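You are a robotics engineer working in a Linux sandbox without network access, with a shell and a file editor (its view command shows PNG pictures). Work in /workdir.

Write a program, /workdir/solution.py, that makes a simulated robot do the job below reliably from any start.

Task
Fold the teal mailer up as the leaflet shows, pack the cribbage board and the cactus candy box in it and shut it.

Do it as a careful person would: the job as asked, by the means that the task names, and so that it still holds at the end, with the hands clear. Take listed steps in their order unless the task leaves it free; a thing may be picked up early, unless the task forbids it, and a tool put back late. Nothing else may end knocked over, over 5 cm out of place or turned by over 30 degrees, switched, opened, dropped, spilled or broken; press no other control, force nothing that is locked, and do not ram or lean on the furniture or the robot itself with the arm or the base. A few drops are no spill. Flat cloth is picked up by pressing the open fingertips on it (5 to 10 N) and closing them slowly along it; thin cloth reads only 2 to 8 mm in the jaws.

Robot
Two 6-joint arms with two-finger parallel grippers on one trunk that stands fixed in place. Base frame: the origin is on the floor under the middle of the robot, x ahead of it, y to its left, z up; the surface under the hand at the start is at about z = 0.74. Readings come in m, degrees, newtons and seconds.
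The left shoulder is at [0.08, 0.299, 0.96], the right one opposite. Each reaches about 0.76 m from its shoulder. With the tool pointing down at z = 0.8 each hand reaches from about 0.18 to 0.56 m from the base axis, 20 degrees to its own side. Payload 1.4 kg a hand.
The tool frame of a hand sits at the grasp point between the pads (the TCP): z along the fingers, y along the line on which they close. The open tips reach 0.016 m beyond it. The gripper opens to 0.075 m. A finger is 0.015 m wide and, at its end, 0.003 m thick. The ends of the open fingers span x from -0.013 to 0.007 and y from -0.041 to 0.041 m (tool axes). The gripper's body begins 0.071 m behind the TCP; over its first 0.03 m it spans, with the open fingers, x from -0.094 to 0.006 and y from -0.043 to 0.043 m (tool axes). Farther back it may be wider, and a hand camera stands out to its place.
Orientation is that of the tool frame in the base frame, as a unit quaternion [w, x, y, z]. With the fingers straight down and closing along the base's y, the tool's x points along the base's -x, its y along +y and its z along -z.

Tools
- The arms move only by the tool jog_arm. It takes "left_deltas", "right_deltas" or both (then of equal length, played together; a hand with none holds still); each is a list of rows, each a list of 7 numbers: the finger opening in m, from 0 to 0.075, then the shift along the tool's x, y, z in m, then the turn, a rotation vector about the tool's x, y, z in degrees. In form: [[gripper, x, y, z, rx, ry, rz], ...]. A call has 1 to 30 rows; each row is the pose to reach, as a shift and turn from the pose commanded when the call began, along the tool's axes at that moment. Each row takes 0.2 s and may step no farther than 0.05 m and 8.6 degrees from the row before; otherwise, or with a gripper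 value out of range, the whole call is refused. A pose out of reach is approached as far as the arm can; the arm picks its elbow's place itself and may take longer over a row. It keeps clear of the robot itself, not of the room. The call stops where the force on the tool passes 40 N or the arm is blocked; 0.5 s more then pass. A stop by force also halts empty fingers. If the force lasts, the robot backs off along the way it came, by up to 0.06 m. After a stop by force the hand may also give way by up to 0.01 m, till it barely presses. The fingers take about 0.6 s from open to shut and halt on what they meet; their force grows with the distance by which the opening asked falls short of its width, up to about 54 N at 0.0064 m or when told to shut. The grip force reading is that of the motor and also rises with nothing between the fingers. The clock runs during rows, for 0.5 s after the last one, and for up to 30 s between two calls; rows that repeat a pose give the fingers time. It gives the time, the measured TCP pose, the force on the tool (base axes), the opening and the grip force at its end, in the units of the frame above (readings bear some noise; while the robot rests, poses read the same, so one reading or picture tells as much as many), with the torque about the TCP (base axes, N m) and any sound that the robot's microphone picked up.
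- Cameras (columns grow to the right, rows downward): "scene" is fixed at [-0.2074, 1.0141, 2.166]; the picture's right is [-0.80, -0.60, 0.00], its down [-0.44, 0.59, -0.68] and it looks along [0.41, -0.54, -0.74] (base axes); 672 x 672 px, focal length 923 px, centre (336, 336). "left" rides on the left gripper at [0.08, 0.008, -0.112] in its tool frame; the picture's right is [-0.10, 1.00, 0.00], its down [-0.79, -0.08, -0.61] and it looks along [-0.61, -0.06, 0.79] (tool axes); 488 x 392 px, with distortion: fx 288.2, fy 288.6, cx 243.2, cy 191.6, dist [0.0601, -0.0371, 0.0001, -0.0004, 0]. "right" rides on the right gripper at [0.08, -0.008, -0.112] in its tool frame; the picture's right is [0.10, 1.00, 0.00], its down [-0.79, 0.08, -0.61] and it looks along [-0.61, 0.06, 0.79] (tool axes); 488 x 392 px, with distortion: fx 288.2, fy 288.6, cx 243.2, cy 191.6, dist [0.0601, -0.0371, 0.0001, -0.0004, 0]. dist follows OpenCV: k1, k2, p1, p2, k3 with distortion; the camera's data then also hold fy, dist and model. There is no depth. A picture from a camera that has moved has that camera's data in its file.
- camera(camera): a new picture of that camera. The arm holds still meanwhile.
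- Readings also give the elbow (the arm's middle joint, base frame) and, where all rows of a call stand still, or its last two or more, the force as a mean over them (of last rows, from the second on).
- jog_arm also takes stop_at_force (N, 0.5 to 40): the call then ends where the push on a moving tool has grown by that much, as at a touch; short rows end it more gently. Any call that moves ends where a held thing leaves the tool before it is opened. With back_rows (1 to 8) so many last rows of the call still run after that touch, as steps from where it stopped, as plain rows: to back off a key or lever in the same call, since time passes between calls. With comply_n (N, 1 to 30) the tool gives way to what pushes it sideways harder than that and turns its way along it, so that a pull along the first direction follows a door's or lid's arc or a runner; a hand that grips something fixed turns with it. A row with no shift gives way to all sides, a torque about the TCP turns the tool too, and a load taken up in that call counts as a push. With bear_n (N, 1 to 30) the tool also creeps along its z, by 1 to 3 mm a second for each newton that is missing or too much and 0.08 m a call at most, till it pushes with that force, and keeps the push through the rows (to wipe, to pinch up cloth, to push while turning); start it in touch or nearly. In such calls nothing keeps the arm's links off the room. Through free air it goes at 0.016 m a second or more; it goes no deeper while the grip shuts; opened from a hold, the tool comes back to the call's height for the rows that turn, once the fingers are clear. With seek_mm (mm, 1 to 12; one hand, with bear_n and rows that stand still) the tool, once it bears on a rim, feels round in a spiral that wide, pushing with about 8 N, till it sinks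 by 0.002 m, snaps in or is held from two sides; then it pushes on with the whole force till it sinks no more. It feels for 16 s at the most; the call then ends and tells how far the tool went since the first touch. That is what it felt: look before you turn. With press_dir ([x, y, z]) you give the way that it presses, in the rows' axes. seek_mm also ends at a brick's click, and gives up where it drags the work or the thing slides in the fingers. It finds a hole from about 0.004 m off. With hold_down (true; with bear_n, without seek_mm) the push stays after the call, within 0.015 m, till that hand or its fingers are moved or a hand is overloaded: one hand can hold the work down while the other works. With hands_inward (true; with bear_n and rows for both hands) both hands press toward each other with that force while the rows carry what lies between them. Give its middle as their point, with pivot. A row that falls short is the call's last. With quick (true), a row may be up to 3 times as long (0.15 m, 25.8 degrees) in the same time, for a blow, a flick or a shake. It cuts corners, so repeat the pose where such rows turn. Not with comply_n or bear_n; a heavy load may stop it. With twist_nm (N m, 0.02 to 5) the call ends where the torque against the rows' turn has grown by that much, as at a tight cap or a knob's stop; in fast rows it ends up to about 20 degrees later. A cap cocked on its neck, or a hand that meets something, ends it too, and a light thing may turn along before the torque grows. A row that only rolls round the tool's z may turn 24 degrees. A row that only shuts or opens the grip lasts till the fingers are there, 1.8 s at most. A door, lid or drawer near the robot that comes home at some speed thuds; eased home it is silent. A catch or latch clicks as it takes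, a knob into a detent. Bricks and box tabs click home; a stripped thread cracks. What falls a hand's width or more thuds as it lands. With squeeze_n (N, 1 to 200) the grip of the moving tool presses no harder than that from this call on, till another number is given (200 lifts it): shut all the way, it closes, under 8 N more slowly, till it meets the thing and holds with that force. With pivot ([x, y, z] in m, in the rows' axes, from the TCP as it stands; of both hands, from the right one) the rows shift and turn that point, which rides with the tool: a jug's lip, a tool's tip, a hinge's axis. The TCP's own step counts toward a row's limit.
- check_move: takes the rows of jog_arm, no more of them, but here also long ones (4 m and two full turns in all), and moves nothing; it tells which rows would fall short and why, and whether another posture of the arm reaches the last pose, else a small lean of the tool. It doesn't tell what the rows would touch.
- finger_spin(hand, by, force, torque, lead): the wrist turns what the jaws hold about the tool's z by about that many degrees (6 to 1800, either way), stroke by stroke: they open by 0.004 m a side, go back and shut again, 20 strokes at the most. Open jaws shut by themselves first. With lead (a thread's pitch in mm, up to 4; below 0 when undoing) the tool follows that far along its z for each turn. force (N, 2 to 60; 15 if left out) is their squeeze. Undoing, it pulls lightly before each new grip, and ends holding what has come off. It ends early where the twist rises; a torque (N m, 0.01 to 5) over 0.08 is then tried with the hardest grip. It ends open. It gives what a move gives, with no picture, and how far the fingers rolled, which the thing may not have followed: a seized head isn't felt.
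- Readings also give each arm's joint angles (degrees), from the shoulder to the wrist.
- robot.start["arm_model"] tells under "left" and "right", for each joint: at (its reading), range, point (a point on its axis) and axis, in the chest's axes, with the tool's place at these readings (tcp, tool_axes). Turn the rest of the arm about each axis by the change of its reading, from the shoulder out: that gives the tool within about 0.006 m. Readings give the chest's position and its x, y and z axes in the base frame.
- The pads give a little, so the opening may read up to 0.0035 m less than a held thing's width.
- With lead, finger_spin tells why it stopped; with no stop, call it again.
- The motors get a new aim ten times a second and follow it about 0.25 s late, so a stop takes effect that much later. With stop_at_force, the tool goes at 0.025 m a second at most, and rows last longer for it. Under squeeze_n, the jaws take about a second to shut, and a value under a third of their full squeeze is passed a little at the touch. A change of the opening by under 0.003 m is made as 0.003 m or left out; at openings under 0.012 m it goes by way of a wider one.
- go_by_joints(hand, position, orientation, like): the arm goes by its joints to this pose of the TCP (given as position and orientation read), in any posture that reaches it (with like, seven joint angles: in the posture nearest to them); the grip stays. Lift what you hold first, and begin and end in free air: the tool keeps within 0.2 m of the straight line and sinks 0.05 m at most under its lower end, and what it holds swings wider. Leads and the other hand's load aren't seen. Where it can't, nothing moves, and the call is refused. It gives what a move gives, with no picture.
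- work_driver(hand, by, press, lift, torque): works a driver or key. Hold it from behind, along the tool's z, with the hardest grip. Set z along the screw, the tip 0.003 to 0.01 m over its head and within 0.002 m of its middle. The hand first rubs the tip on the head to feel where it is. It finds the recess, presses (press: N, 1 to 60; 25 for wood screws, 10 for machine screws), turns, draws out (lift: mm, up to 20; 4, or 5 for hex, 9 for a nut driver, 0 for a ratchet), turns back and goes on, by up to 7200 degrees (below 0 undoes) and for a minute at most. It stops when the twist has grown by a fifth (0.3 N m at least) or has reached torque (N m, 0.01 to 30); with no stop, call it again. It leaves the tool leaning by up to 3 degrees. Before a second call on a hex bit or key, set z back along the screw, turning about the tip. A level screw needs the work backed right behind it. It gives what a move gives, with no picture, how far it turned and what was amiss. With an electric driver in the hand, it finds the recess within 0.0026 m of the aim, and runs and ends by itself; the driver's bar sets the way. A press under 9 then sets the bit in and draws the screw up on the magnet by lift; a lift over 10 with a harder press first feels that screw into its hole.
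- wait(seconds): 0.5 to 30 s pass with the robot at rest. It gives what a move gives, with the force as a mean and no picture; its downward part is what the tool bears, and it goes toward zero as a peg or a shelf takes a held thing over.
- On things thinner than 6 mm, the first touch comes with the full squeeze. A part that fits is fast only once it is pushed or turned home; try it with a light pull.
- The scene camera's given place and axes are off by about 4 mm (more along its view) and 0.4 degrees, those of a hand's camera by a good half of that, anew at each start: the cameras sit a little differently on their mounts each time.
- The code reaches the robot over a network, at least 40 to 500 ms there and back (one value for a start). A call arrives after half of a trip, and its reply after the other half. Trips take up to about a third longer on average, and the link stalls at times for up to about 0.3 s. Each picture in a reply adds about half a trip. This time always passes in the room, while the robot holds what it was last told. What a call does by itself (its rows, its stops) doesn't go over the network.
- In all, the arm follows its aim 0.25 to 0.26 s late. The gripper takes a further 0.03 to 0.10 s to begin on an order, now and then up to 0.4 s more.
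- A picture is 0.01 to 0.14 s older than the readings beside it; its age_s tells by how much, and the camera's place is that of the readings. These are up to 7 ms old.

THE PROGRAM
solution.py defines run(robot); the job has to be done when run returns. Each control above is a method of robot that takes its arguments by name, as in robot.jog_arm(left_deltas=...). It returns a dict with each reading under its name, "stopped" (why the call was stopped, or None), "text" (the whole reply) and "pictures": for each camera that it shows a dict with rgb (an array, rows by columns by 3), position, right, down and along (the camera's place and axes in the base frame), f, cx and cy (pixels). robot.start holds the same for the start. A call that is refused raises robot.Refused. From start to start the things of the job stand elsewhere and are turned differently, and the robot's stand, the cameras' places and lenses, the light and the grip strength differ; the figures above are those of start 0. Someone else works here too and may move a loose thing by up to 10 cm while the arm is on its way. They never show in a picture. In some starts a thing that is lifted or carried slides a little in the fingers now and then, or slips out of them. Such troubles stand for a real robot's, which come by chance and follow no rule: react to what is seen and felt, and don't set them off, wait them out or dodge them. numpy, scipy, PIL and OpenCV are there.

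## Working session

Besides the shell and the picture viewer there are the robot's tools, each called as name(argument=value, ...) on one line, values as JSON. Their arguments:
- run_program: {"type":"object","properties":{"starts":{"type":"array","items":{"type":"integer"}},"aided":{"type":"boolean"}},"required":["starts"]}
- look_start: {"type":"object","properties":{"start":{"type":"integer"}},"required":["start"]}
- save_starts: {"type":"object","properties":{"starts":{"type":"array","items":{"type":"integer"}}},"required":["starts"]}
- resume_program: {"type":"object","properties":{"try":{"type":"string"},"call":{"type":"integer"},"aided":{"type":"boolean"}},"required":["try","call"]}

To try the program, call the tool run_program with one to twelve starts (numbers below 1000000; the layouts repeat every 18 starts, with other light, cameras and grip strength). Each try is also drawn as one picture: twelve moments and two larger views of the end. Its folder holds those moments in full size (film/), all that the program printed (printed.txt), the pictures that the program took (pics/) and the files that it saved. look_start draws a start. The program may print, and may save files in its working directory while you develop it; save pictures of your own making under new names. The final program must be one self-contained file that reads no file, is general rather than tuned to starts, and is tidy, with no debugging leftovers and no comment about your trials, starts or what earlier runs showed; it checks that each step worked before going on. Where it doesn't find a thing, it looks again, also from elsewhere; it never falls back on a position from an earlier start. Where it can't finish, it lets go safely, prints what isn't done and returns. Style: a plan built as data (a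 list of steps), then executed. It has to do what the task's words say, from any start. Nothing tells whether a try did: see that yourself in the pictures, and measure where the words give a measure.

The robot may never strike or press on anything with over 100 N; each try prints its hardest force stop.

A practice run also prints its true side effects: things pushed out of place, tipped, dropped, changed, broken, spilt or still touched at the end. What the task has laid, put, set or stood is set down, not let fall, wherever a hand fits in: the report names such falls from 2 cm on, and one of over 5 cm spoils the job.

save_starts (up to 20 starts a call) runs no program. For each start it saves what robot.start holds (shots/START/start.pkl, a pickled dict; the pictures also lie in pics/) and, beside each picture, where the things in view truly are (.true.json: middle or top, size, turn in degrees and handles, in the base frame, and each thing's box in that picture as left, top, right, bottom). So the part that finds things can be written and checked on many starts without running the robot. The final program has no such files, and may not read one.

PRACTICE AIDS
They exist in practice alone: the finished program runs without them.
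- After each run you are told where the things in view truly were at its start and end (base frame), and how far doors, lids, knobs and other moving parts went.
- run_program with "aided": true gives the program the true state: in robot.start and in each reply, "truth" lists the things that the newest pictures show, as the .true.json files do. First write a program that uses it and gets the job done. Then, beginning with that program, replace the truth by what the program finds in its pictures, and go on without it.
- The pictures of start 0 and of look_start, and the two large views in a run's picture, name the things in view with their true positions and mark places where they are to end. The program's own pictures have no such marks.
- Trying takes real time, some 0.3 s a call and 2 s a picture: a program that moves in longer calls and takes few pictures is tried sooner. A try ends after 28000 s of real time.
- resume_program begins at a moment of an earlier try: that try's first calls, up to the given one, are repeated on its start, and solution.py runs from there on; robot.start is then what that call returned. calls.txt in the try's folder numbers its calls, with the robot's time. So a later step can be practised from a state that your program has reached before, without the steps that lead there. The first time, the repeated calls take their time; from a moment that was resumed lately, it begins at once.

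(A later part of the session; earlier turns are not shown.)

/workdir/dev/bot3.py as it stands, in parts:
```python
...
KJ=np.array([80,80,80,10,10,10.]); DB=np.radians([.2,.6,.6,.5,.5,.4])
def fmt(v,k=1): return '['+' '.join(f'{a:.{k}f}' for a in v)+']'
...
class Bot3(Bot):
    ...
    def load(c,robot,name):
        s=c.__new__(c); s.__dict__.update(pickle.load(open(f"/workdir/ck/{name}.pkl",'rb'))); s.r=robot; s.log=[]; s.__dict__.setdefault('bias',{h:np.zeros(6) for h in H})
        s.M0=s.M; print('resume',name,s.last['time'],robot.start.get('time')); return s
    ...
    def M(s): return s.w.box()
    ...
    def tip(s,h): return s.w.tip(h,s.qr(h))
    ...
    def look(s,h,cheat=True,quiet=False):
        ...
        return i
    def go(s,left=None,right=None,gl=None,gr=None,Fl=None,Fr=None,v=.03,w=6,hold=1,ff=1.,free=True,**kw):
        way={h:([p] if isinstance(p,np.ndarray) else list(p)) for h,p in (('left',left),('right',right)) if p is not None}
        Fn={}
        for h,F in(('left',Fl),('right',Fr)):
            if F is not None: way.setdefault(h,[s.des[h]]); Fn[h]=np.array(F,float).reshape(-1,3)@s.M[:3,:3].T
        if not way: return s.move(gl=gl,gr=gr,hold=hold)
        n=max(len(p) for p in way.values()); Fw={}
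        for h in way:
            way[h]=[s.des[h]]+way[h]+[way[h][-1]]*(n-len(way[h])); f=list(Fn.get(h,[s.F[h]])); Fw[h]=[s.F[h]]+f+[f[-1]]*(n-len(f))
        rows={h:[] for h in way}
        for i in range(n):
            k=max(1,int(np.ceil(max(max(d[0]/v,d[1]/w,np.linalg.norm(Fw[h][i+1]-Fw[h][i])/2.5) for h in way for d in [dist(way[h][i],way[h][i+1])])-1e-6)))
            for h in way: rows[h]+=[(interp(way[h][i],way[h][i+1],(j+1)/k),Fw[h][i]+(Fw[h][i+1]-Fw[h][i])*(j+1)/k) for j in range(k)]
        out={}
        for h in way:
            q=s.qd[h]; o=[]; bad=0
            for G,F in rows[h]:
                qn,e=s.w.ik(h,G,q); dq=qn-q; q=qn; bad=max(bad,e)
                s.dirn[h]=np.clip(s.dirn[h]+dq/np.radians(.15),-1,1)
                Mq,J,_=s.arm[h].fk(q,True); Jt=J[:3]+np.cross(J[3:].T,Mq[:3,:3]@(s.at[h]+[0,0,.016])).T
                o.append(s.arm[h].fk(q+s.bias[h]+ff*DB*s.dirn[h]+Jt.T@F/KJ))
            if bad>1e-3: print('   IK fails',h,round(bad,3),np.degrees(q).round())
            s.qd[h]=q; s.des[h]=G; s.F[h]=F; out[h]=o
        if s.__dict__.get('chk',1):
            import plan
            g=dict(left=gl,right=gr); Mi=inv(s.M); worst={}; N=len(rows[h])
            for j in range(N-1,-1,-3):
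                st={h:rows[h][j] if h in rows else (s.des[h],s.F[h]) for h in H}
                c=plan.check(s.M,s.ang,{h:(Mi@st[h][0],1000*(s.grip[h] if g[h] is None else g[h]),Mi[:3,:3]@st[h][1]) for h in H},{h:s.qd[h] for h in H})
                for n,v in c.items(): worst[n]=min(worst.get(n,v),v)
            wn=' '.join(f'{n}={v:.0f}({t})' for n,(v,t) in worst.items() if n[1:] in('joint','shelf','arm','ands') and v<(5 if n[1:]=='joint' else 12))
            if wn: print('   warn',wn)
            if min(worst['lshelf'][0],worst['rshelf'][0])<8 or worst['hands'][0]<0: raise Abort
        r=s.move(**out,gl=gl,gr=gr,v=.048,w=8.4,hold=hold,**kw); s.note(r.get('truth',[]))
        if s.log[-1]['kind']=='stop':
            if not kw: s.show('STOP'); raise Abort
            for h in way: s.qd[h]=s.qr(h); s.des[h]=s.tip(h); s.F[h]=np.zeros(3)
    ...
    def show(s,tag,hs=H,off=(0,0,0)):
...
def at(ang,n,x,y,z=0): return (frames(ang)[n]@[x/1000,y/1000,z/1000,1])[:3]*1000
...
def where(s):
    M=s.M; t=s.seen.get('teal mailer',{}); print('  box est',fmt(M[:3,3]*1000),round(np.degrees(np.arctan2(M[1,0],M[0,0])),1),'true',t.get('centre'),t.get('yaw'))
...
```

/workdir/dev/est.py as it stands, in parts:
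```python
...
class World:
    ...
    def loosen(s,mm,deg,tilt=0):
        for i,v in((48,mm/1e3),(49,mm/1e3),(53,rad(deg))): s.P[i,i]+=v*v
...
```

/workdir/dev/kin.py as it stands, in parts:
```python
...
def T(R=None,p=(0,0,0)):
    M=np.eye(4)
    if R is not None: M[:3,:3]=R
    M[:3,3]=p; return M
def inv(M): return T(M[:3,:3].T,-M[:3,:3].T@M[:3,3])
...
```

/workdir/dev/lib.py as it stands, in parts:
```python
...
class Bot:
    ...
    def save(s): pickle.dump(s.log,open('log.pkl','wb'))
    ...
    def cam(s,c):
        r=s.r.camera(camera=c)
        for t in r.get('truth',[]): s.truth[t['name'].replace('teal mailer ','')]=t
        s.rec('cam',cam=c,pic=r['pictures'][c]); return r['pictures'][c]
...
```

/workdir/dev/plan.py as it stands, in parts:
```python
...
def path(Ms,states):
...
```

```bash
cd /workdir && cat solution.py && cat dev/card.py && cat dev/hand.py && cat dev/plan.py && cat dev/lib.py
```

```text
import sys; sys.path.insert(0,'/workdir/dev')
from bot3 import *
A=np.array
def wing_lift(b,pH,oH,angf,lever,groups,uH):
    Q=b.Q; o1=A((199,-12,-1)); o2=A((215,-20,-1)); u=A((.33,-.94,0))
    c=corner(o1,(.3,-1,-1)); cH=corner(oH,(0,0,-1)); b.at['left']=c/1000; p=A((-95,202,0.)); pH=A(pH,float); Z=A((0,0,1))
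    b.go(left=Q(p-5*u+20*Z,o1,c),right=Q(pH+17*Z,oH,cH)); b.look('left',quiet=1); b.look('right',quiet=1)
    b.go(left=Q(p-5*u+6*Z,o1,c),right=Q(pH+5*Z,oH,cH)); b.look('left',quiet=1); b.look('right',quiet=1)
    b.go(left=Q(p-5*u-Z,o1,c),right=Q(pH-Z,oH,cH),v=.005,free=False); b.show('down',off=c)
    b.go(Fr=(0,0,-17),hold=0)
    b.go(left=Q(p,o1,c),Fl=u*3-2*Z,v=.005,hold=0); b.go(Fl=u*5.5-1.5*Z,Fr=-u*uH-17*Z); b.show('push',off=c)
    for grp in groups:
        Ps=[];Fs=[]
        for a,N in grp:
            e=min(1,a/19); t=min(1,a/55); p=at(angf(a,e),'llw',-95,202,0)-Z*np.clip(a-30,0,40)/6
            th=rad(a+5*e); f=np.clip((.3/lever*e-(N-1)*np.sin(th))/max(np.cos(th),.3),-1,5)
            Ps.append(Q(p,o1*(1-t)+o2*t,c)); Fs.append(u*N+f*Z)
        b.go(left=Ps,Fl=Fs,Fr=-u*min(uH,N)-17*Z,v=.01); b.show(f'a{a}',off=c); b.cam('left')
        if max(b.ang['fw'],b.ang['bw'])<a/4-2: raise Abort
    return p,o2,c,cH
@guarded
def run(robot):
    b=Bot3.load(robot,'a'); Q=b.Q; oH=(0,9,-7)
    b.go(left=Q((-120,150,60),(215,-12,0)),right=Q((80,-70,50),(330,9,-7)))
    p,o,c,cH=wing_lift(b,(0,-74,3),oH,lambda a,e:dict(fw=a,bw=10*e,l=5*e,_root='fw'),.253,[[(2,5.5),(5,5.5)],[(7.5,5.5)],[(10,5.5)],[(13,5.5)],[(16,5)],[(20,4.5)],[(25,4)],[(35,3.2)],[(45,2.7)],[(55,2.5)]],3)
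    b.cam('scene')
    b.go(left=Q(p+[-20,80,10],o,c),Fl=(0,0,0),Fr=(0,0,-12),v=.02); b.show('off')
    b.go(right=Q((0,-74,3),oH,cH),Fr=(0,0,-4)); b.show('rel')
    b.go(right=Q((0,-70,30),oH,cH),Fr=(0,0,0),v=.005); b.show('rel'); b.w.loosen(4,2); b.look('right'); b.look('left'); b.where()
    b.ckpt('c'); b.save()
import numpy as np, cv2
from kin import *
from vis0 import project, campose, load
from scipy.ndimage import map_coordinates
TH=0.003
def sym(half): return half+[(-x,y) for x,y in half[::-1]]
def symy(half): return half+[(x,-y) for x,y in half[::-1]]
def build(outl):
    P={}
    def add(n,par,piv,ax,poly): P[n]=dict(parent=par,piv=np.array([*piv,1.5])/1000,ax=np.array([*ax,0.]),poly=np.array(poly,float)/1000)
    add('base',None,(0,0),(1,0),sym([(88.3,-51.5),(88.3,51.5)]))
    add('fw','base',(0,-51.5),(-1,0),outl['fw'])
    add('bw','base',(0,51.5),(1,0),outl['bw'])
    add('l','bw',(0,114.6),(1,0),outl['l'])
    add('tf','l',(0,214),(1,0),outl['tf'])
    for s,c in((1,'r'),(-1,'l')):
        m=lambda poly,t=1:[(s*x,t*y) for x,y in poly][::s*t]
        add(c+'fe','fw',(s*85,0),(0,-s),m(outl['ear'],-1))
        add(c+'be','bw',(s*85,0),(0,-s),m(outl['ear']))
        add(c+'ow','base',(s*88.3,0),(0,-s),m(outl['ow']))
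        add(c+'wt',c+'ow',(s*151.3,0),(0,-s),m(outl['wt']))
        add(c+'iw',c+'wt',(s*158.1,0),(0,-s),m(outl['iw']))
        add(c+'lw','l',(s*77.3,0),(0,-s),m(outl['lw']))
    return P
OUT=dict(fw=sym([(85.5,-114.6),(85.5,-51.5)]),bw=sym([(85.5,51.5),(85.5,114.6)]),l=sym([(78.1,114.6),(78.1,214.2)]),
 tf=sym([(72.6,214),(72.5,252),(66.4,265.4),(53,271.6)]),
 ear=[(85,55),(128,55),(132.4,58.5),(132.4,96.8),(107,111.4),(85,112.4)],
 ow=symy([(88.3,-53.3),(152.3,-53.1)]),wt=symy([(151.3,-48.8),(158.1,-48.8)]),iw=symy([(158.1,-48.8),(219.5,-45.9)]),
 lw=[(77.3,115.6),(97.9,123.3),(118.5,141.5),(131.2,159.8),(131,189.4),(77.3,208.2)])
PAN=build(OUT)
def frames(ang,PAN=None):
    PAN=PAN or globals()['PAN']
    F={}
    for n,p in PAN.items():
        if p['parent'] is None: F[n]=np.eye(4); continue
        R=rv(p['ax']*np.radians(ang.get(n,0.))); F[n]=F[p['parent']]@T(R,p['piv']-R@p['piv'])
    if ang.get('_root'): A=inv(F[ang['_root']]); F={n:A@f for n,f in F.items()}
    return F
def inside(poly,q,m=0):
    e=np.roll(poly,-1,0)-poly; n=np.c_[e[:,1],-e[:,0]]; n/=np.linalg.norm(n,axis=1)[:,None]
    return (q@n.T-(poly*n).sum(1)<m).all(-1)
def flat_edges(PAN,step=0.004):
    pts=[];nr=[];own=[]
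    for n,p in PAN.items():
        poly=p['poly']
        for k,(a,b) in enumerate(zip(poly,np.roll(poly,-1,0))):
            L=np.linalg.norm(b-a); t=(b-a)/L; nn=np.array([t[1],-t[0]]); N=max(1,int(L/step))
            for j in range(N):
                q=a+t*L*(j+.5)/N
                if any(inside(o['poly'],q+nn*0.005) for o in PAN.values()): continue
                if n=='fw' and abs(q[0])<.014: continue
                if n[1:]=='iw' and abs(q[1])<.011: continue
                pts.append(q);nr.append(nn);own.append((n,k))
    return np.array(pts),np.array(nr),own
def teal(rgb):
    f=rgb.astype(np.float32); return (f[...,1]+f[...,2])/2-f[...,0]
def fit_flat(d,C,M,ranges=(25,15,8,4,3,2),show=False,PAN=PAN):
    """C: camera pose in base; returns camera pose in mailer frame"""
    pts,nr,own=flat_edges(PAN); P=np.c_[pts,np.full(len(pts),TH)]; N=np.c_[nr,np.zeros(len(nr))]
    X0=inv(M)@C; X=X0.copy(); f=d['rgb'].astype(np.float32); te=teal(d['rgb']); val=f.max(2); h,w=te.shape
    rel=te/(val+10)
    for rg in ranges:
        uv=project(d,X,P); tg=project(d,X,P+np.cross([0,0,1],N)*1e-3)-uv; n=np.c_[tg[:,1],-tg[:,0]]; n/=np.linalg.norm(n,axis=1)[:,None]+1e-12
        n*=np.sign(((project(d,X,P+N*1e-3)-uv)*n).sum(1))[:,None]
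        s=np.arange(-rg-3,rg+3.1,.5); S=uv[:,None]+n[:,None]*s[None,:,None]-.5
        samp=lambda im:map_coordinates(im,[S[...,1],S[...,0]],order=1,cval=np.nan)
        r=samp(rel); g=samp(np.maximum(te,0))
        sc=g[:,:-4]-g[:,4:]; sc=sc[:,4:-4]
        ok=(r[:,:-12]>.2)&(r[:,12:]<.1)
        sc=np.nan_to_num(sc); j=np.where(ok,sc,0).argmax(1); i=np.arange(len(j)); good=ok[i,j]&(j>0)&(j<sc.shape[1]-1)
        good&=((P-X[:3,3])@X[:3,2]>0.03)
        out=np.nanmin(np.stack([r[i,np.minimum(j+k,r.shape[1]-1)] for k in (12,14,16,18,20,24)]),0); good&=out<-.12
        j=np.clip(j,1,sc.shape[1]-2); a,b,c=sc[i,j-1],sc[i,j],sc[i,j+1]
        off=s[j+6]+.5*np.clip(.5*(a-c)/np.minimum(a-2*b+c,-1e-6),-1,1)
        tgt=uv+n*(off[:,None]+.3)
        for it in range(4):
            res=lambda Y:((project(d,Y,P[good])-tgt[good])*n[good]).sum(1)
            e=res(X); up=lambda v:X@T(rv(v[3:]),v[:3])
            J=np.array([(res(up(np.eye(6)[k]*1e-5))-e)/1e-5 for k in range(6)]).T
            W=1/(1+(e/max(rg/4,.5))**2)
            D=inv(X0)@X; x=np.r_[D[:3,3],logR(D[:3,:3])]; Pr=np.diag(1/np.array([.015]*3+[.06]*3)**2)
            X=up(-np.linalg.solve(J.T@(J*W[:,None])+Pr,J.T@(W*e)+Pr@x))
    e=res(X)
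    return X,dict(n=int(good.sum()),rms=float(np.sqrt(np.median(e**2))),tgt=tgt,good=good,own=own,P=P,N=N)
def backproj(d,X,uv,z=TH):
    K=np.array([[d['f'],0,d['cx']],[0,d.get('fy',d['f']),d['cy']],[0,0,1]])
    q=cv2.undistortPoints(np.array(uv,float).reshape(-1,1,2),K,np.array(d.get('dist',np.zeros(5)),float)).reshape(-1,2)
    r=np.c_[q,np.ones(len(q))]@X[:3,:3].T
    return X[:3,3]+r*((z-X[2,3])/r[:,2])[:,None]
NOM={'fw':(0,-82.7),'bw':(0,83.4),'l':(0,164.6),'tf':(0,242.1),'rfe':(107.55,-81.5),'rbe':(107.55,81.6),'row':(120,0),'rwt':(154.9,0),'riw':(188.8,0),'rlw':(100.3,164.2)}
for _k in list(NOM):
    if _k[0]=='r': NOM['l'+_k[1:]]=(-NOM[_k][0],NOM[_k][1])
def short(n): return ''.join(w[0] for w in n.replace('teal mailer ','').split())
def truthM(tr):
    """true pose of the flat blank from the parts' centres"""
    A=[];B=[]
    for t in tr:
        if t['name']=='teal mailer': A.append((0,0));B.append(t['centre'][:2]);y=t['yaw']
        elif 'now' in t and abs(t['now'])<2: A.append(NOM[short(t['name'])]);B.append(t['centre'][:2])
    A=np.array(A)/1000;B=np.array(B); a=(A-A.mean(0))@[1,1j];b=(B-B.mean(0))@[1,1j]
    th=np.degrees(np.angle((b*a.conj()).sum())) if len(A)>2 else y
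    R=Rz(th); return T(R,[*(B.mean(0)-R[:2,:2]@A.mean(0)),0.74])
import numpy as np
from kin import *
def boxv(x,y,z): return np.array([(a,b,c) for a in x for b in y for c in z],float)
def cyl(a,b,r,n=10):
    a=np.array(a,float);b=np.array(b,float); d=(b-a)/np.linalg.norm(b-a); u=np.cross(d,[.3,.5,.8]); u/=np.linalg.norm(u); v=np.cross(d,u)
    ring=r*(np.outer(np.cos(np.arange(n)*2*np.pi/n),u)+np.outer(np.sin(np.arange(n)*2*np.pi/n),v)); return np.r_[a+ring,b+ring]
SEC=[(0,-7,7,3),(-25,-20,7,6),(-50,-48,7,13),(-72,-92,7,26),(-86,-92,7,26)]
def hand_parts(gap,h):
    """convex pieces in the fingertip frame, m"""
    P={}
    for s in(1,-1):
        for k,(a,b) in enumerate(zip(SEC,SEC[1:])):
            P[f"f{'+' if s>0 else '-'}{k}"]=np.concatenate([boxv(c[1:3],(s*gap*500,s*(gap*500+c[3])),c[:1]) for c in(a,b)])
    P['rail']=boxv((-94,6),(-43,43),(-87,-108))
    P['body']=cyl((-44,0,-100),(-44,0,-215),32)
    c=8 if h=='left' else -8
    P['stalk']=cyl((-20,c,-135),(80,c,-135),6,6)
    P['cam']=boxv((66,98),(c-15,c+15),(-122,-152))
    return {k:v/1000 for k,v in P.items()}
def arm_parts(arm,q):
    M,J,p=arm.fk(q,True); A=J[3:].T
    up=np.cross(A[2],p[3]-p[2]); up/=np.linalg.norm(up)
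    return dict(upper=cyl(p[1],p[2],.042),elbow=cyl(p[2]-A[2]*.05,p[2]+A[2]*.05,.042),fore=cyl(p[2]-up*.05,p[3],.036),j4=cyl(p[3]-A[3]*.04,p[3]+A[3]*.04,.035),j5=cyl(p[4],p[4]+A[4]*np.sign(A[4]@(p[4]-p[5]))*.055,.036))
import numpy as np, pickle, cv2
from kin import *; from card import PAN,frames; from hand import *
from scipy.spatial import ConvexHull, cKDTree
from functools import lru_cache
rad=np.radians; TIP=T(None,[0,0,.016]); H=('left','right')
_st=pickle.load(open('/workdir/shots/0/start.pkl','rb')); ARM={h:Arm(_st,h) for h in H}
KJ=np.array([80,80,80,10,10,10.])
def ori(az,lx=0,ly=0): return rv(rad([-ly,lx,0]))@tool((0,0,-1),(np.cos(rad(az)),np.sin(rad(az)),0))
def pose(p,o,off=(0,0,0)): return T(ori(*o),np.array(p,float)/1000)@T(None,-np.array(off,float)/1000)
def surf(v,step):
    out=[v]
    for t in ConvexHull(v).simplices:
        a,b,c=v[t]; n=int(np.ceil(max(np.linalg.norm(b-a),np.linalg.norm(c-a),np.linalg.norm(c-b))/step))
        i,j=np.meshgrid(np.arange(n+1),np.arange(n+1)); k=i+j<=n; out.append(a+np.outer(i[k],b-a)/n+np.outer(j[k],c-a)/n)
    p=np.concatenate(out); _,i=np.unique(np.round(p/step*1.3),axis=0,return_index=True); return np.r_[v,p[i]]
@lru_cache(None)
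def cloud(g,h):
    P=hand_parts(g/1000,h); pts=[surf(v,.004 if k[0]=='f' and k[2] in'01' else .008) for k,v in P.items()]
    return np.concatenate(pts),np.concatenate([[k]*len(p) for k,p in zip(P,pts)])
EDG={}
for n,p in PAN.items():
    e=np.roll(p['poly'],-1,0)-p['poly']; nn=np.c_[e[:,1],-e[:,0]]; nn/=np.linalg.norm(nn,axis=1)[:,None]; EDG[n]=(nn,(p['poly']*nn).sum(1))
def panel_dist(P,F):
    D=[]
    for n,f in F.items():
        L=(P-f[:3,3])@f[:3,:3]; d2=(L[:,:2]@EDG[n][0].T-EDG[n][1]).max(1); dz=np.abs(L[:,2]-.0015)-.0015
        D.append(np.hypot(np.maximum(d2,0),np.maximum(dz,0))+np.minimum(np.maximum(d2,dz),0))
    D.append(P[:,2]); return np.array(D)
def capsules(h,q):
    M,J,p=ARM[h].fk(q,True); A=J[3:].T; G=M@TIP; up=np.cross(A[2],p[3]-p[2]); up/=np.linalg.norm(up); ln=lambda a,b,r,n:[(*(a+(b-a)*t),r) for t in np.linspace(0,1,n)]
    s=A[4]*np.sign(A[4]@(p[4]-p[5]))
    return np.array(ln(p[1],p[2],.045,6)+ln(p[2]-up*.05,p[3],.04,9)+ln(p[3]-A[3]*.015,p[3]+A[3]*.015,.042,2)+ln(p[4]+s*.015,p[4]+s*.035,.04,2))
def solve(h,G,q=None):
    q1,e=ARM[h].ik(G@inv(TIP),q,n=40)
    if e>1e-3 and q is not None: q1,e=ARM[h].ik(G@inv(TIP),None,n=40)
    return q1,e
def margin(h,q): l=ARM[h].lim; return np.degrees(np.minimum(q-l[:,0],l[:,1]-q))
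def check(M,ang,hands,qs=None):
    """hands: {h:(pose in box frame, gap mm, force in box frame)} -> dict of (value, what)"""
    F=frames(ang); names=list(F)+['table']; r={}; W={}; qs={} if qs is None else qs
    for h,(G,g,Fo) in hands.items():
        c,lab=cloud(int(g),h); P=c@G[:3,:3].T+G[:3,3]; far=np.linalg.norm(c,axis=1) if g<10 else -c[:,2]
        D=panel_dist(P,F)*1000; k=far>.012; need=np.minimum(far*1000/60,1)[k]; S=D[:,k]/need; i,j=np.unravel_index(S.argmin(),S.shape)
        r[h[0]+'card']=(S[i,j],f'{lab[k][j]}/{names[i]}'); r[h[0]+'pen']=(np.maximum(10-S.min(0),0).mean(),'')
        q,e=solve(h,M@G,qs.get(h)); qs[h]=q
        Mq,J,_=ARM[h].fk(q,True); Jt=J[:3]+np.cross(J[3:].T,Mq[:3,2]*.016).T; qc=q+Jt.T@(M[:3,:3]@np.array(Fo,float))/KJ
        m=np.minimum(margin(h,q),margin(h,qc)); m[2]=min(m[2],np.degrees(min(q[2],qc[2]))-25); r[h[0]+'joint']=(m.min()-e*1000,f'J{m.argmin()+1}')
        r[h[0]+'flex']=(25-np.degrees(np.abs(qc-q)[3:]).max(),'')
        Gc=ARM[h].fk(qc)@TIP; Pw=np.r_[P@M[:3,:3].T+M[:3,3],(c@Gc[:3,:3].T+Gc[:3,3])[far>.05]][::2]; cap=np.r_[capsules(h,q),capsules(h,qc)]; W[h]=(Pw,cap)
        A=np.r_[np.c_[Pw,np.zeros(len(Pw))],cap[np.r_[6:19,25:38]]]
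        r[h[0]+'shelf']=((np.hypot(np.maximum(A[:,0]-.14,0),np.maximum(np.abs(A[:,2]-.87)-.025,0))-A[:,3]).min()*1000,'')
        cb=(cap[6:19,:3]-M[:3,3])@M[:3,:3]; Dc=(panel_dist(cb,F)-cap[6:19,3])*1000; r[h[0]+'arm']=(Dc.min(),names[Dc.min(1).argmin()])
    if len(W)==2:
        (a,ca),(b,cb)=W.values(); ta,tb=cKDTree(a),cKDTree(b)
        d=[ta.query(b,distance_upper_bound=.06)[0].min(),(ta.query(cb[:,:3])[0]-cb[:,3]).min(),(tb.query(ca[:,:3])[0]-ca[:,3]).min(),(np.linalg.norm(ca[:,None,:3]-cb[None,:,:3],axis=2)-ca[:,None,3]-cb[None,:,3]).min()]
        r['hands']=(min(min(d),.06)*1000,['hh','hL-aR','hR-aL','aa'][int(np.argmin(d))])
    return r
WANT=dict(flex=10,card=12,joint=10,shelf=25,arm=20,ands=22)
def path(Ms,states):
    worst={}; cost=0
    for M in Ms:
        qs={}
        for k,(ang,hands) in enumerate(states):
            for n,(v,w) in check(M,ang,hands,qs).items():
                if n[1:]=='pen': cost+=v*20; continue
                cost+=max(0,1-v/WANT[n[1:]])**2 if v>-WANT[n[1:]] else 4-v/WANT[n[1:]]
                if n not in worst or v<worst[n][0]: worst[n]=(v,w,k)
    return cost,worst
def report(w): return ' '.join(f'{n}={v:.0f}({t}@{k})' for n,(v,t,k) in w.items() if v<2*WANT[n[1:]])
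def optimise(Ms,make,x0,sd,reg=.02,n=250,seed=0):
    rng=np.random.default_rng(seed); x0=np.array(x0,float); sd=np.array(sd,float)
    f=lambda x:path(Ms,make(x))[0]+reg*(((x-x0)/sd)**2).sum(); x=x0.copy(); c=f(x); s=.6
    for i in range(n):
        y=x+s*sd*rng.normal(size=len(x))*(rng.random(len(x))<.5); d=f(y)
        if d<c: x,c=y,d; s=min(1,s*1.4)
        else: s=max(.08,s*.96)
    x=np.round(x); c,w=path(Ms,make(x)); print(x.astype(int).tolist(),round(c,2),report(w),flush=True); return x
def boxpose(x,y,yaw): return T(Rz(yaw),(x,y,.74))
def at(ang,n,x,y,z=0): return (frames(ang)[n]@[x/1000,y/1000,z/1000,1])[:3]*1000
def draw(M,states,out='/workdir/pics/a.png',views=((0,0),(90,0),(0,89)),sc=.75):
    rows=[]
    for az,el in views:
        V=Rx(el-90)@Rz(-az); row=[]
        for ang,hands in states:
            im=np.full((330,400,3),235,np.uint8); items=[]
            for n,f in frames(ang).items():
                p=PAN[n]['poly']; items.append((np.r_[np.c_[p,0*p[:,0]],np.c_[p,0*p[:,0]+.003]]@f[:3,:3].T+f[:3,3],(150,150,40)))
            for h,(G,g,_) in hands.items():
                col=(90,90,220) if h=='left' else (220,120,90); q,_=solve(h,M@G); Mi=inv(M)
                items+=[(v@G[:3,:3].T+G[:3,3],col) for v in hand_parts(g/1000,h).values()]+[(v@Mi[:3,:3].T+Mi[:3,3],col) for k,v in arm_parts(ARM[h],q).items() if k[0]=='j']
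            for v,col in sorted([(v@V.T,c) for v,c in items],key=lambda t:t[0][:,2].mean()):
                hull=cv2.convexHull(np.c_[200+v[:,0]*1000*sc,(300 if el<45 else 190)-v[:,1]*1000*sc].astype(np.int32)); o=im.copy(); cv2.fillPoly(o,[hull],col); im=cv2.addWeighted(o,.55,im,.45,0); cv2.polylines(im,[hull],True,(30,30,30),1)
            row.append(im)
        rows.append(np.hstack(row))
    cv2.imwrite(out,np.vstack(rows))
def multi(Ms,make,x0s,sd,n=200,reg=.02):
    import os,sys
    for k in(0,1):
        if os.fork()==0:
            for x0 in x0s[k::2]: optimise(Ms,make,x0,sd,reg,n)
    os.wait(); os.wait()
def corner(o,d,gap=0,soft=.15):
    v=ori(*o).T@np.array(d,float); v/=np.linalg.norm(v)
    return np.array([7*np.clip(v[0]/soft,-1,1),(gap/2+3)*np.clip(v[1]/soft,-1,1),0])
def cpose(p,o,d,gap=0): return pose(p,o,corner(o,d,gap))
def report(w): return ' '.join(f'{n}={v:.0f}({t}@{k})' for n,(v,t,k) in w.items() if v<1.4*WANT[n[1:]])
import numpy as np, json, pickle
from kin import *
np.set_printoptions(precision=4,suppress=True,linewidth=200)
H=('left','right')
def reading(r,h): return T(q2R(r[h+'_orientation']),r[h+'_position'])
def interp(A,B,t):
    return T(rv(logR(B[:3,:3]@A[:3,:3].T)*t)@A[:3,:3],A[:3,3]*(1-t)+B[:3,3]*t)
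def dist(A,B): return np.linalg.norm(A[:3,3]-B[:3,3]),np.degrees(np.linalg.norm(logR(B[:3,:3]@A[:3,:3].T)))
class Bot:
    def __init__(s,robot):
        s.r=robot; s.last=robot.start
        s.cmd={h:reading(s.last,h) for h in H}; s.grip={h:0.075 for h in H}
        s.arm={h:Arm(pickle.load(open('/workdir/shots/0/start.pkl','rb')),h) for h in H}
        s.truth={}; s.log=[]
    def rec(s,kind,**k):
        s.log.append(dict(kind=kind,cmd={h:s.cmd[h].copy() for h in H},r={a:b for a,b in s.last.items() if a not in('pictures','text','arm_model')},**k))
    def save(s): pickle.dump(s.log,open('log.pkl','wb'))
    def pose(s,h): return reading(s.last,h)
    def q(s,h): return np.radians(np.array(s.last[h+'_joint angles'])[IDX])
    def move(s,left=None,right=None,gl=None,gr=None,v=0.03,w=6,hold=0,**kw):
        way={h:([p] if isinstance(p,np.ndarray) else list(p)) for h,p in (('left',left),('right',right)) if p is not None}
        for h,g in (('left',gl),('right',gr)):
            if g is not None:
                s.grip[h]=g; way.setdefault(h,[s.cmd[h]])
        n=max(len(p) for p in way.values())
        for h in way: way[h]=[s.cmd[h]]+way[h]+[way[h][-1]]*(n-len(way[h]))
        rows={h:[] for h in way}
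        for i in range(n):
            k=max(1,int(np.ceil(max(max(d[0]/v,d[1]/w) for d in (dist(way[h][i],way[h][i+1]) for h in way))-1e-6)))
            for h in way: rows[h]+=[interp(way[h][i],way[h][i+1],(j+1)/k) for j in range(k)]
        for h in way: rows[h]+=[rows[h][-1]]*hold
        N=len(rows[h])
        for a in range(0,N,30):
            args={}
            for h in way:
                Ci=inv(s.cmd[h]); out=[]
                for P in rows[h][a:a+30]:
                    D=Ci@P; out.append([float(s.grip[h]),*map(float,D[:3,3]),*map(float,np.degrees(logR(D[:3,:3])))])
                args[h+'_deltas']=out
            r=s.r.jog_arm(**args,**kw); s.last=r
            for h in way: s.cmd[h]=rows[h][a:a+30][-1]
            extra={k:x for k,x in r.items() if not k.startswith(('left_','right_','chest')) and k not in('text','time','truth','pictures','stopped') and 'joints allow' not in k and 'stops so far' not in k}
            if extra: print('   !',str(extra)[:230])
            if r['stopped'] or any('out of reach' in k for k in r):
                for h in way: s.cmd[h]=s.pose(h)
                s.rec('stop'); break
            s.rec('move')
        return r
    def goj(s,h,G):
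        q,e=s.arm[h].ik(G)
        like=np.degrees(np.insert(q,2,0)).tolist()
        s.last=s.r.go_by_joints(hand=h,position=G[:3,3].tolist(),orientation=R2q(G[:3,:3]),like=like); s.cmd[h]=G
        return s.last
    def cam(s,c):
        r=s.r.camera(camera=c)
        for t in r.get('truth',[]): s.truth[t['name'].replace('teal mailer ','')]=t
        s.rec('cam',cam=c,pic=r['pictures'][c]); return r['pictures'][c]
    def show(s,tag,hs=H):
        for h in hs:
            P=s.pose(h); C=s.cmd[h]
            Mi=inv(getattr(s,'M',np.eye(4))); tip=lambda A:(Mi@A@[0,0,.016,1])[:3]*1000
            print(tag,h[0],'tip',tip(P).round(1),'err',(tip(P)-tip(C)).round(1),'F',(Mi[:3,:3]@s.last[h+'_wrist_force']).round(1),'gap',s.last[h+'_finger_gap'])
    def tr(s):
        T_={t['name'].replace('teal mailer ',''):t for t in s.last.get('truth',[])}
        s.truth.update(T_)
        m=T_.get('teal mailer',{})
        print('   T',m.get('centre'),m.get('yaw'),m.get('tilt'),' '.join(f"{''.join(w[0] for w in n.split())}={t['now']:.0f}" for n,t in sorted(T_.items()) if 'now' in t and abs(t['now'])>0.7))
```

View /workdir/start0/pics/000_scene.png

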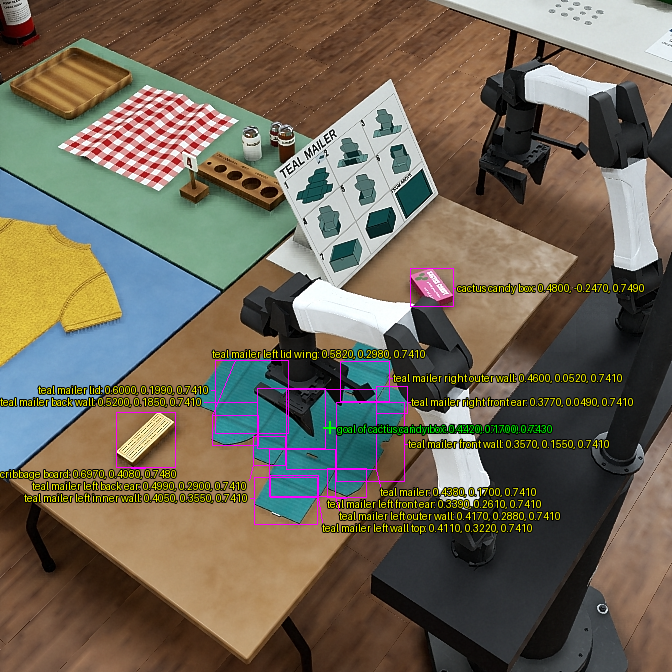

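```bash
cd /workdir && python3 - <<'E'
import re
s=open('dev/lib.py').read()
s=s.replace("""        for h,g in (('left',gl),('right',gr)):
            if g is not None:
                s.grip[h]=g; way.setdefault(h,[s.cmd[h]])
""","""        gs={}
        for h,g in (('left',gl),('right',gr)):
            if g is not None:
                gs[h]=list(np.atleast_1d(g)); s.grip[h]=gs[h][-1]; way.setdefault(h,[s.cmd[h]])
""")
s=s.replace("""        rows={h:[] for h in way}
        for i in range(n):""","""        rows={h:[] for h in way}; gap={h:[] for h in way}
        for i in range(n):""")
s=s.replace("""for j in range(k)]
        for h in way: rows[h]+=[rows[h][-1]]*hold""","""for j in range(k)]; gap[h]+=[gs[h][min(i,len(gs[h])-1)] if h in gs else s.grip[h]]*k
        for h in way: rows[h]+=[rows[h][-1]]*hold; gap[h]+=gap[h][-1:]*hold""")
s=s.replace("for P in rows[h][a:a+30]:","for P,g in zip(rows[h][a:a+30],gap[h][a:a+30]):").replace("out.append([float(s.grip[h]),","out.append([float(g),")
open('dev/lib.py','w').write(s)
s=open('dev/bot3.py').read()
s=s.replace("hold=1,ff=1.,free=True,**kw):","hold=1,ff=1.,free=True,Tl=None,Tr=None,**kw):")
s=s.replace("rows={h:[] for h in way}\n        for i in range(n):","""rows={h:[] for h in way}; g=dict(left=gl,right=gr); gw={h:[s.grip[h]]+list(g[h])+[g[h][-1]]*n for h in way if np.ndim(g[h])}; gr_={h:[] for h in gw}
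        s.__dict__.setdefault('Tq',{h:np.zeros(3) for h in H}); T0=dict(s.Tq)
        for h,t in(('left',Tl),('right',Tr)):
            if t is not None: s.Tq[h]=s.M[:3,:3]@np.array(t,float)
        for i in range(n):""")
s=s.replace("""for j in range(k)]
        out={}""","""for j in range(k)]
            for h in gw: gr_[h]+=[gw[h][i]+(gw[h][i+1]-gw[h][i])*(j+1)/k for j in range(k)]
        out={}; g.update(gr_); gl,gr=g['left'],g['right']""")
s=s.replace("for G,F in rows[h]:","for j,(G,F) in enumerate(rows[h]):")
s=s.replace("+Jt.T@F/KJ))","+(Jt.T@F+J[3:].T@(T0[h]+(s.Tq[h]-T0[h])*min(1,(j+1)/3)))/KJ))")
s=s.replace("g=dict(left=gl,right=gr); Mi=inv(s.M); worst","Mi=inv(s.M); worst")
s=s.replace("1000*(s.grip[h] if g[h] is None else g[h])","1000*(s.grip[h] if g[h] is None else g[h][j] if h in gw else g[h])")
s=s.replace("""F{fmt(Mi[:3,:3]@s.last[h+'_wrist_force'])}\"""","""F{fmt(Mi[:3,:3]@s.last[h+'_wrist_force'],0)}"
            if s.grip[h]>0 or s.last[h+'_finger_gap']>.001: o+=f" g{s.last[h+'_finger_gap']*1000:.1f}/{s.last[h+'_finger_force']:.0f}\"""")
open('dev/bot3.py','w').write(s)
E
cat > solution.py <<'E'
import sys; sys.path.insert(0,'/workdir/dev')
from bot3 import *
A=np.array; L='left'; R='right'; Z=A((0,0,1.))
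def stroke(b,x,ye,roll,Fd=17,g1=68,first=False):
    Q=b.Q; o=lambda a:(180,0,a); lif=A((0,-37.5,0)); 
    b.go(left=Q((x,ye-6,25),o(-4),lif),gl=.075); b.look(L,quiet=1)
    b.go(left=Q((x,ye-6,5),o(-4),lif)); b.look(L,quiet=1)
    b.at[L]=lif/1000
    b.go(left=Q((x,ye-6,-1),o(-4),lif),Fl=(0,0,-2),v=.005); b.show('down',[L],lif)
    b.go(left=Q((x,ye+4,-1),o(-4),lif),Fl=(0,2,-2),v=.005); b.show('push',[L],lif)
    hol=A((0,40.5,0)); p=(inv(b.M)@b.tip(L)@np.r_[hol/1000,1])[:3]*1000; p[2]=3
    b.at[L]=A((0,.020,0))
    b.go(left=Q(p,o(-2.3),hol),Fl=(0,0,-Fd)); b.show('press',[L],hol)
    b.go(left=Q(p,o(-2.3),hol),gl=.071,hold=3); b.show('sq',[L],hol)
    b.at[L]=A((0,.038,0)); p[1]-=2
    for a0,a1 in roll:
        an=np.linspace(a0,a1,4)[1:]; gs=71+(g1-71)*an/roll[-1][1]
        b.go(left=[Q(p,o(a),(0,g/2+3,0)) for a,g in zip(an,gs)],gl=list(gs/1000),Tl=(-.4,0,0),w=4); b.show(f'r{a1}',[L],(0,gs[-1]/2+3,0)); b.cam(L)
    a=roll[-1][1]-20
    b.go(left=Q(p,o(a),(0,g1/2+3,0)),Tl=(0,0,0),Fl=(0,0,-8)); b.show('back',[L],(0,g1/2+3,0))
    b.go(left=Q(p,o(a),hol),gl=.075,hold=3)
    b.go(left=Q(p+[0,-4,25],o(a),hol),Fl=(0,0,0)); b.show('up',[L]); b.w.loosen(5,3); b.look(L); b.where()
@guarded
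def run(robot):
    b=Bot3.load(robot,'a'); Q=b.Q
    b.go(left=Q((-60,-60,60),(180,0,0)),right=Q((200,-160,90),(290,0,0)),gl=.075)
    stroke(b,-25,-114.6,[(-2,10),(10,25),(25,40)])
    b.cam('scene'); b.save()
E
```

```text
(no output)
```

resume_program(try="018_start11", call=13, aided=true)

```text
start 11: the program ran to its end; ended at 19 s after 1 calls; force stops 0; side effects: none; picture: runs/030_start11/film.png
truly, at the start (base frame, m): teal mailer middle [0.408, 0.015, 0.741], turned -99.0 degrees; cribbage board middle [0.529, 0.264, 0.748], turned 51.0 degrees; teal mailer inside top [0.412, 0.014, 0.743], turned -99.0 degrees; cactus candy box middle [0.23, -0.163, 0.749], turned 91.0 degrees; teal mailer right front ear middle [0.31, -0.079, 0.741], turned to -0.0 degrees (shut 90.0, open 0.0); teal mailer right outer wall middle [0.389, -0.104, 0.741], turned to -0.0 degrees (shut 90.0, open 0.0); teal mailer right wall top middle [0.383, -0.138, 0.741], turned to -0.0 degrees (shut 90.0, open 0.0); teal mailer right inner wall middle [0.378, -0.172, 0.741], turned to -0.0 degrees (shut 90.0, open 0.0); teal mailer front wall middle [0.326, 0.028, 0.741], turned to 0.0 degrees (shut 90.0, open 0.0); teal mailer right back ear middle [0.471, -0.104, 0.741], turned to 0.0 degrees (shut 90.0, open 0.0); teal mailer back wall middle [0.49, 0.001, 0.741], turned to -0.0 degrees (shut 90.0, open 0.0); teal mailer left front ear middle [0.344, 0.134, 0.741], turned to -0.0 degrees (shut 90.0, open 0.0); teal mailer right lid wing middle [0.554, -0.11, 0.741], turned to 0.0 degrees (shut 90.0, open 0.0); teal mailer left outer wall middle [0.427, 0.133, 0.741], turned to -0.0 degrees (shut 90.0, open 0.0); teal mailer lid middle [0.57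, -0.011, 0.741], turned to -0.0 degrees (shut 90.0, open 0.0); teal mailer left back ear middle [0.505, 0.108, 0.741], turned to 0.0 degrees (shut 90.0, open 0.0)
truly, at the end (base frame, m): teal mailer middle [0.371, 0.057, 0.742], turned -66.0 degrees; cribbage board middle [0.511, 0.287, 0.748], turned 23.0 degrees; teal mailer inside top [0.374, 0.059, 0.743], turned -66.0 degrees; cactus candy box middle [0.23, -0.163, 0.749], turned 91.0 degrees; teal mailer left front ear middle [0.252, 0.122, 0.742], turned to 0.1 degrees (shut 90.0, open 0.0); teal mailer front wall middle [0.296, 0.023, 0.742], turned to 0.1 degrees (shut 90.0, open 0.0); teal mailer left outer wall middle [0.321, 0.167, 0.741], turned to -0.0 degrees (shut 90.0, open 0.0); teal mailer left wall top middle [0.307, 0.198, 0.742], turned to 0.5 degrees (shut 90.0, open 0.0); teal mailer right front ear middle [0.341, -0.074, 0.742], turned to 0.1 degrees (shut 90.0, open 0.0); teal mailer left inner wall middle [0.293, 0.229, 0.742], turned to 0.1 degrees (shut 90.0, open 0.0); teal mailer left back ear middle [0.401, 0.189, 0.742], turned to 0.1 degrees (shut 90.0, open 0.0); teal mailer back wall middle [0.447, 0.092, 0.741], turned to 0.0 degrees (shut 90.0, open 0.0); teal mailer right inner wall middle [0.449, -0.115, 0.742], turned to -0.0 degrees (shut 90.0, open 0.0); teal mailer right wall top middle [0.435, -0.084, 0.742], turned to 0.5 degrees (shut 90.0, open 0.0); teal mailer right outer wall middle [0.42, -0.052, 0.741], turned to -0.0 degrees (shut 90.0, open 0.0); teal mailer right back ear middle [0.489, -0.007, 0.742], turned to 0.1 degrees (shut 90.0, open 0.0)
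truly, parts that move: teal mailer right front ear turns from 90 (shut) to 0 (open) degrees: -0 at the start, -0 to 0.1 on the way, 0.1 at the end; teal mailer right outer wall turns from 90 (shut) to 0 (open) degrees: -0 at the start, -0 to -0 on the way, -0 at the end; teal mailer right wall top turns from 90 (shut) to 0 (open) degrees: -0 at the start, -0 to 0.5 on the way, 0.5 at the end; teal mailer right inner wall turns from 90 (shut) to 0 (open) degrees: -0 at the start, -0 to -0 on the way, -0 at the end; teal mailer front wall turns from 90 (shut) to 0 (open) degrees: 0 at the start, 0 to 0.1 on the way, 0.1 at the end; teal mailer right back ear turns from 90 (shut) to 0 (open) degrees: 0 at the start, 0 to 0.1 on the way, 0.1 at the end; teal mailer back wall turns from 90 (shut) to 0 (open) degrees: -0 at the start, -0 to -0 on the way, 0 at the end; teal mailer left front ear turns from 90 (shut) to 0 (open) degrees: -0 at the start, -0 to 0.1 on the way, 0.1 at the end
resume a 15.6 16.0
   warn hands=-1(hR-aL)
ABORT
```

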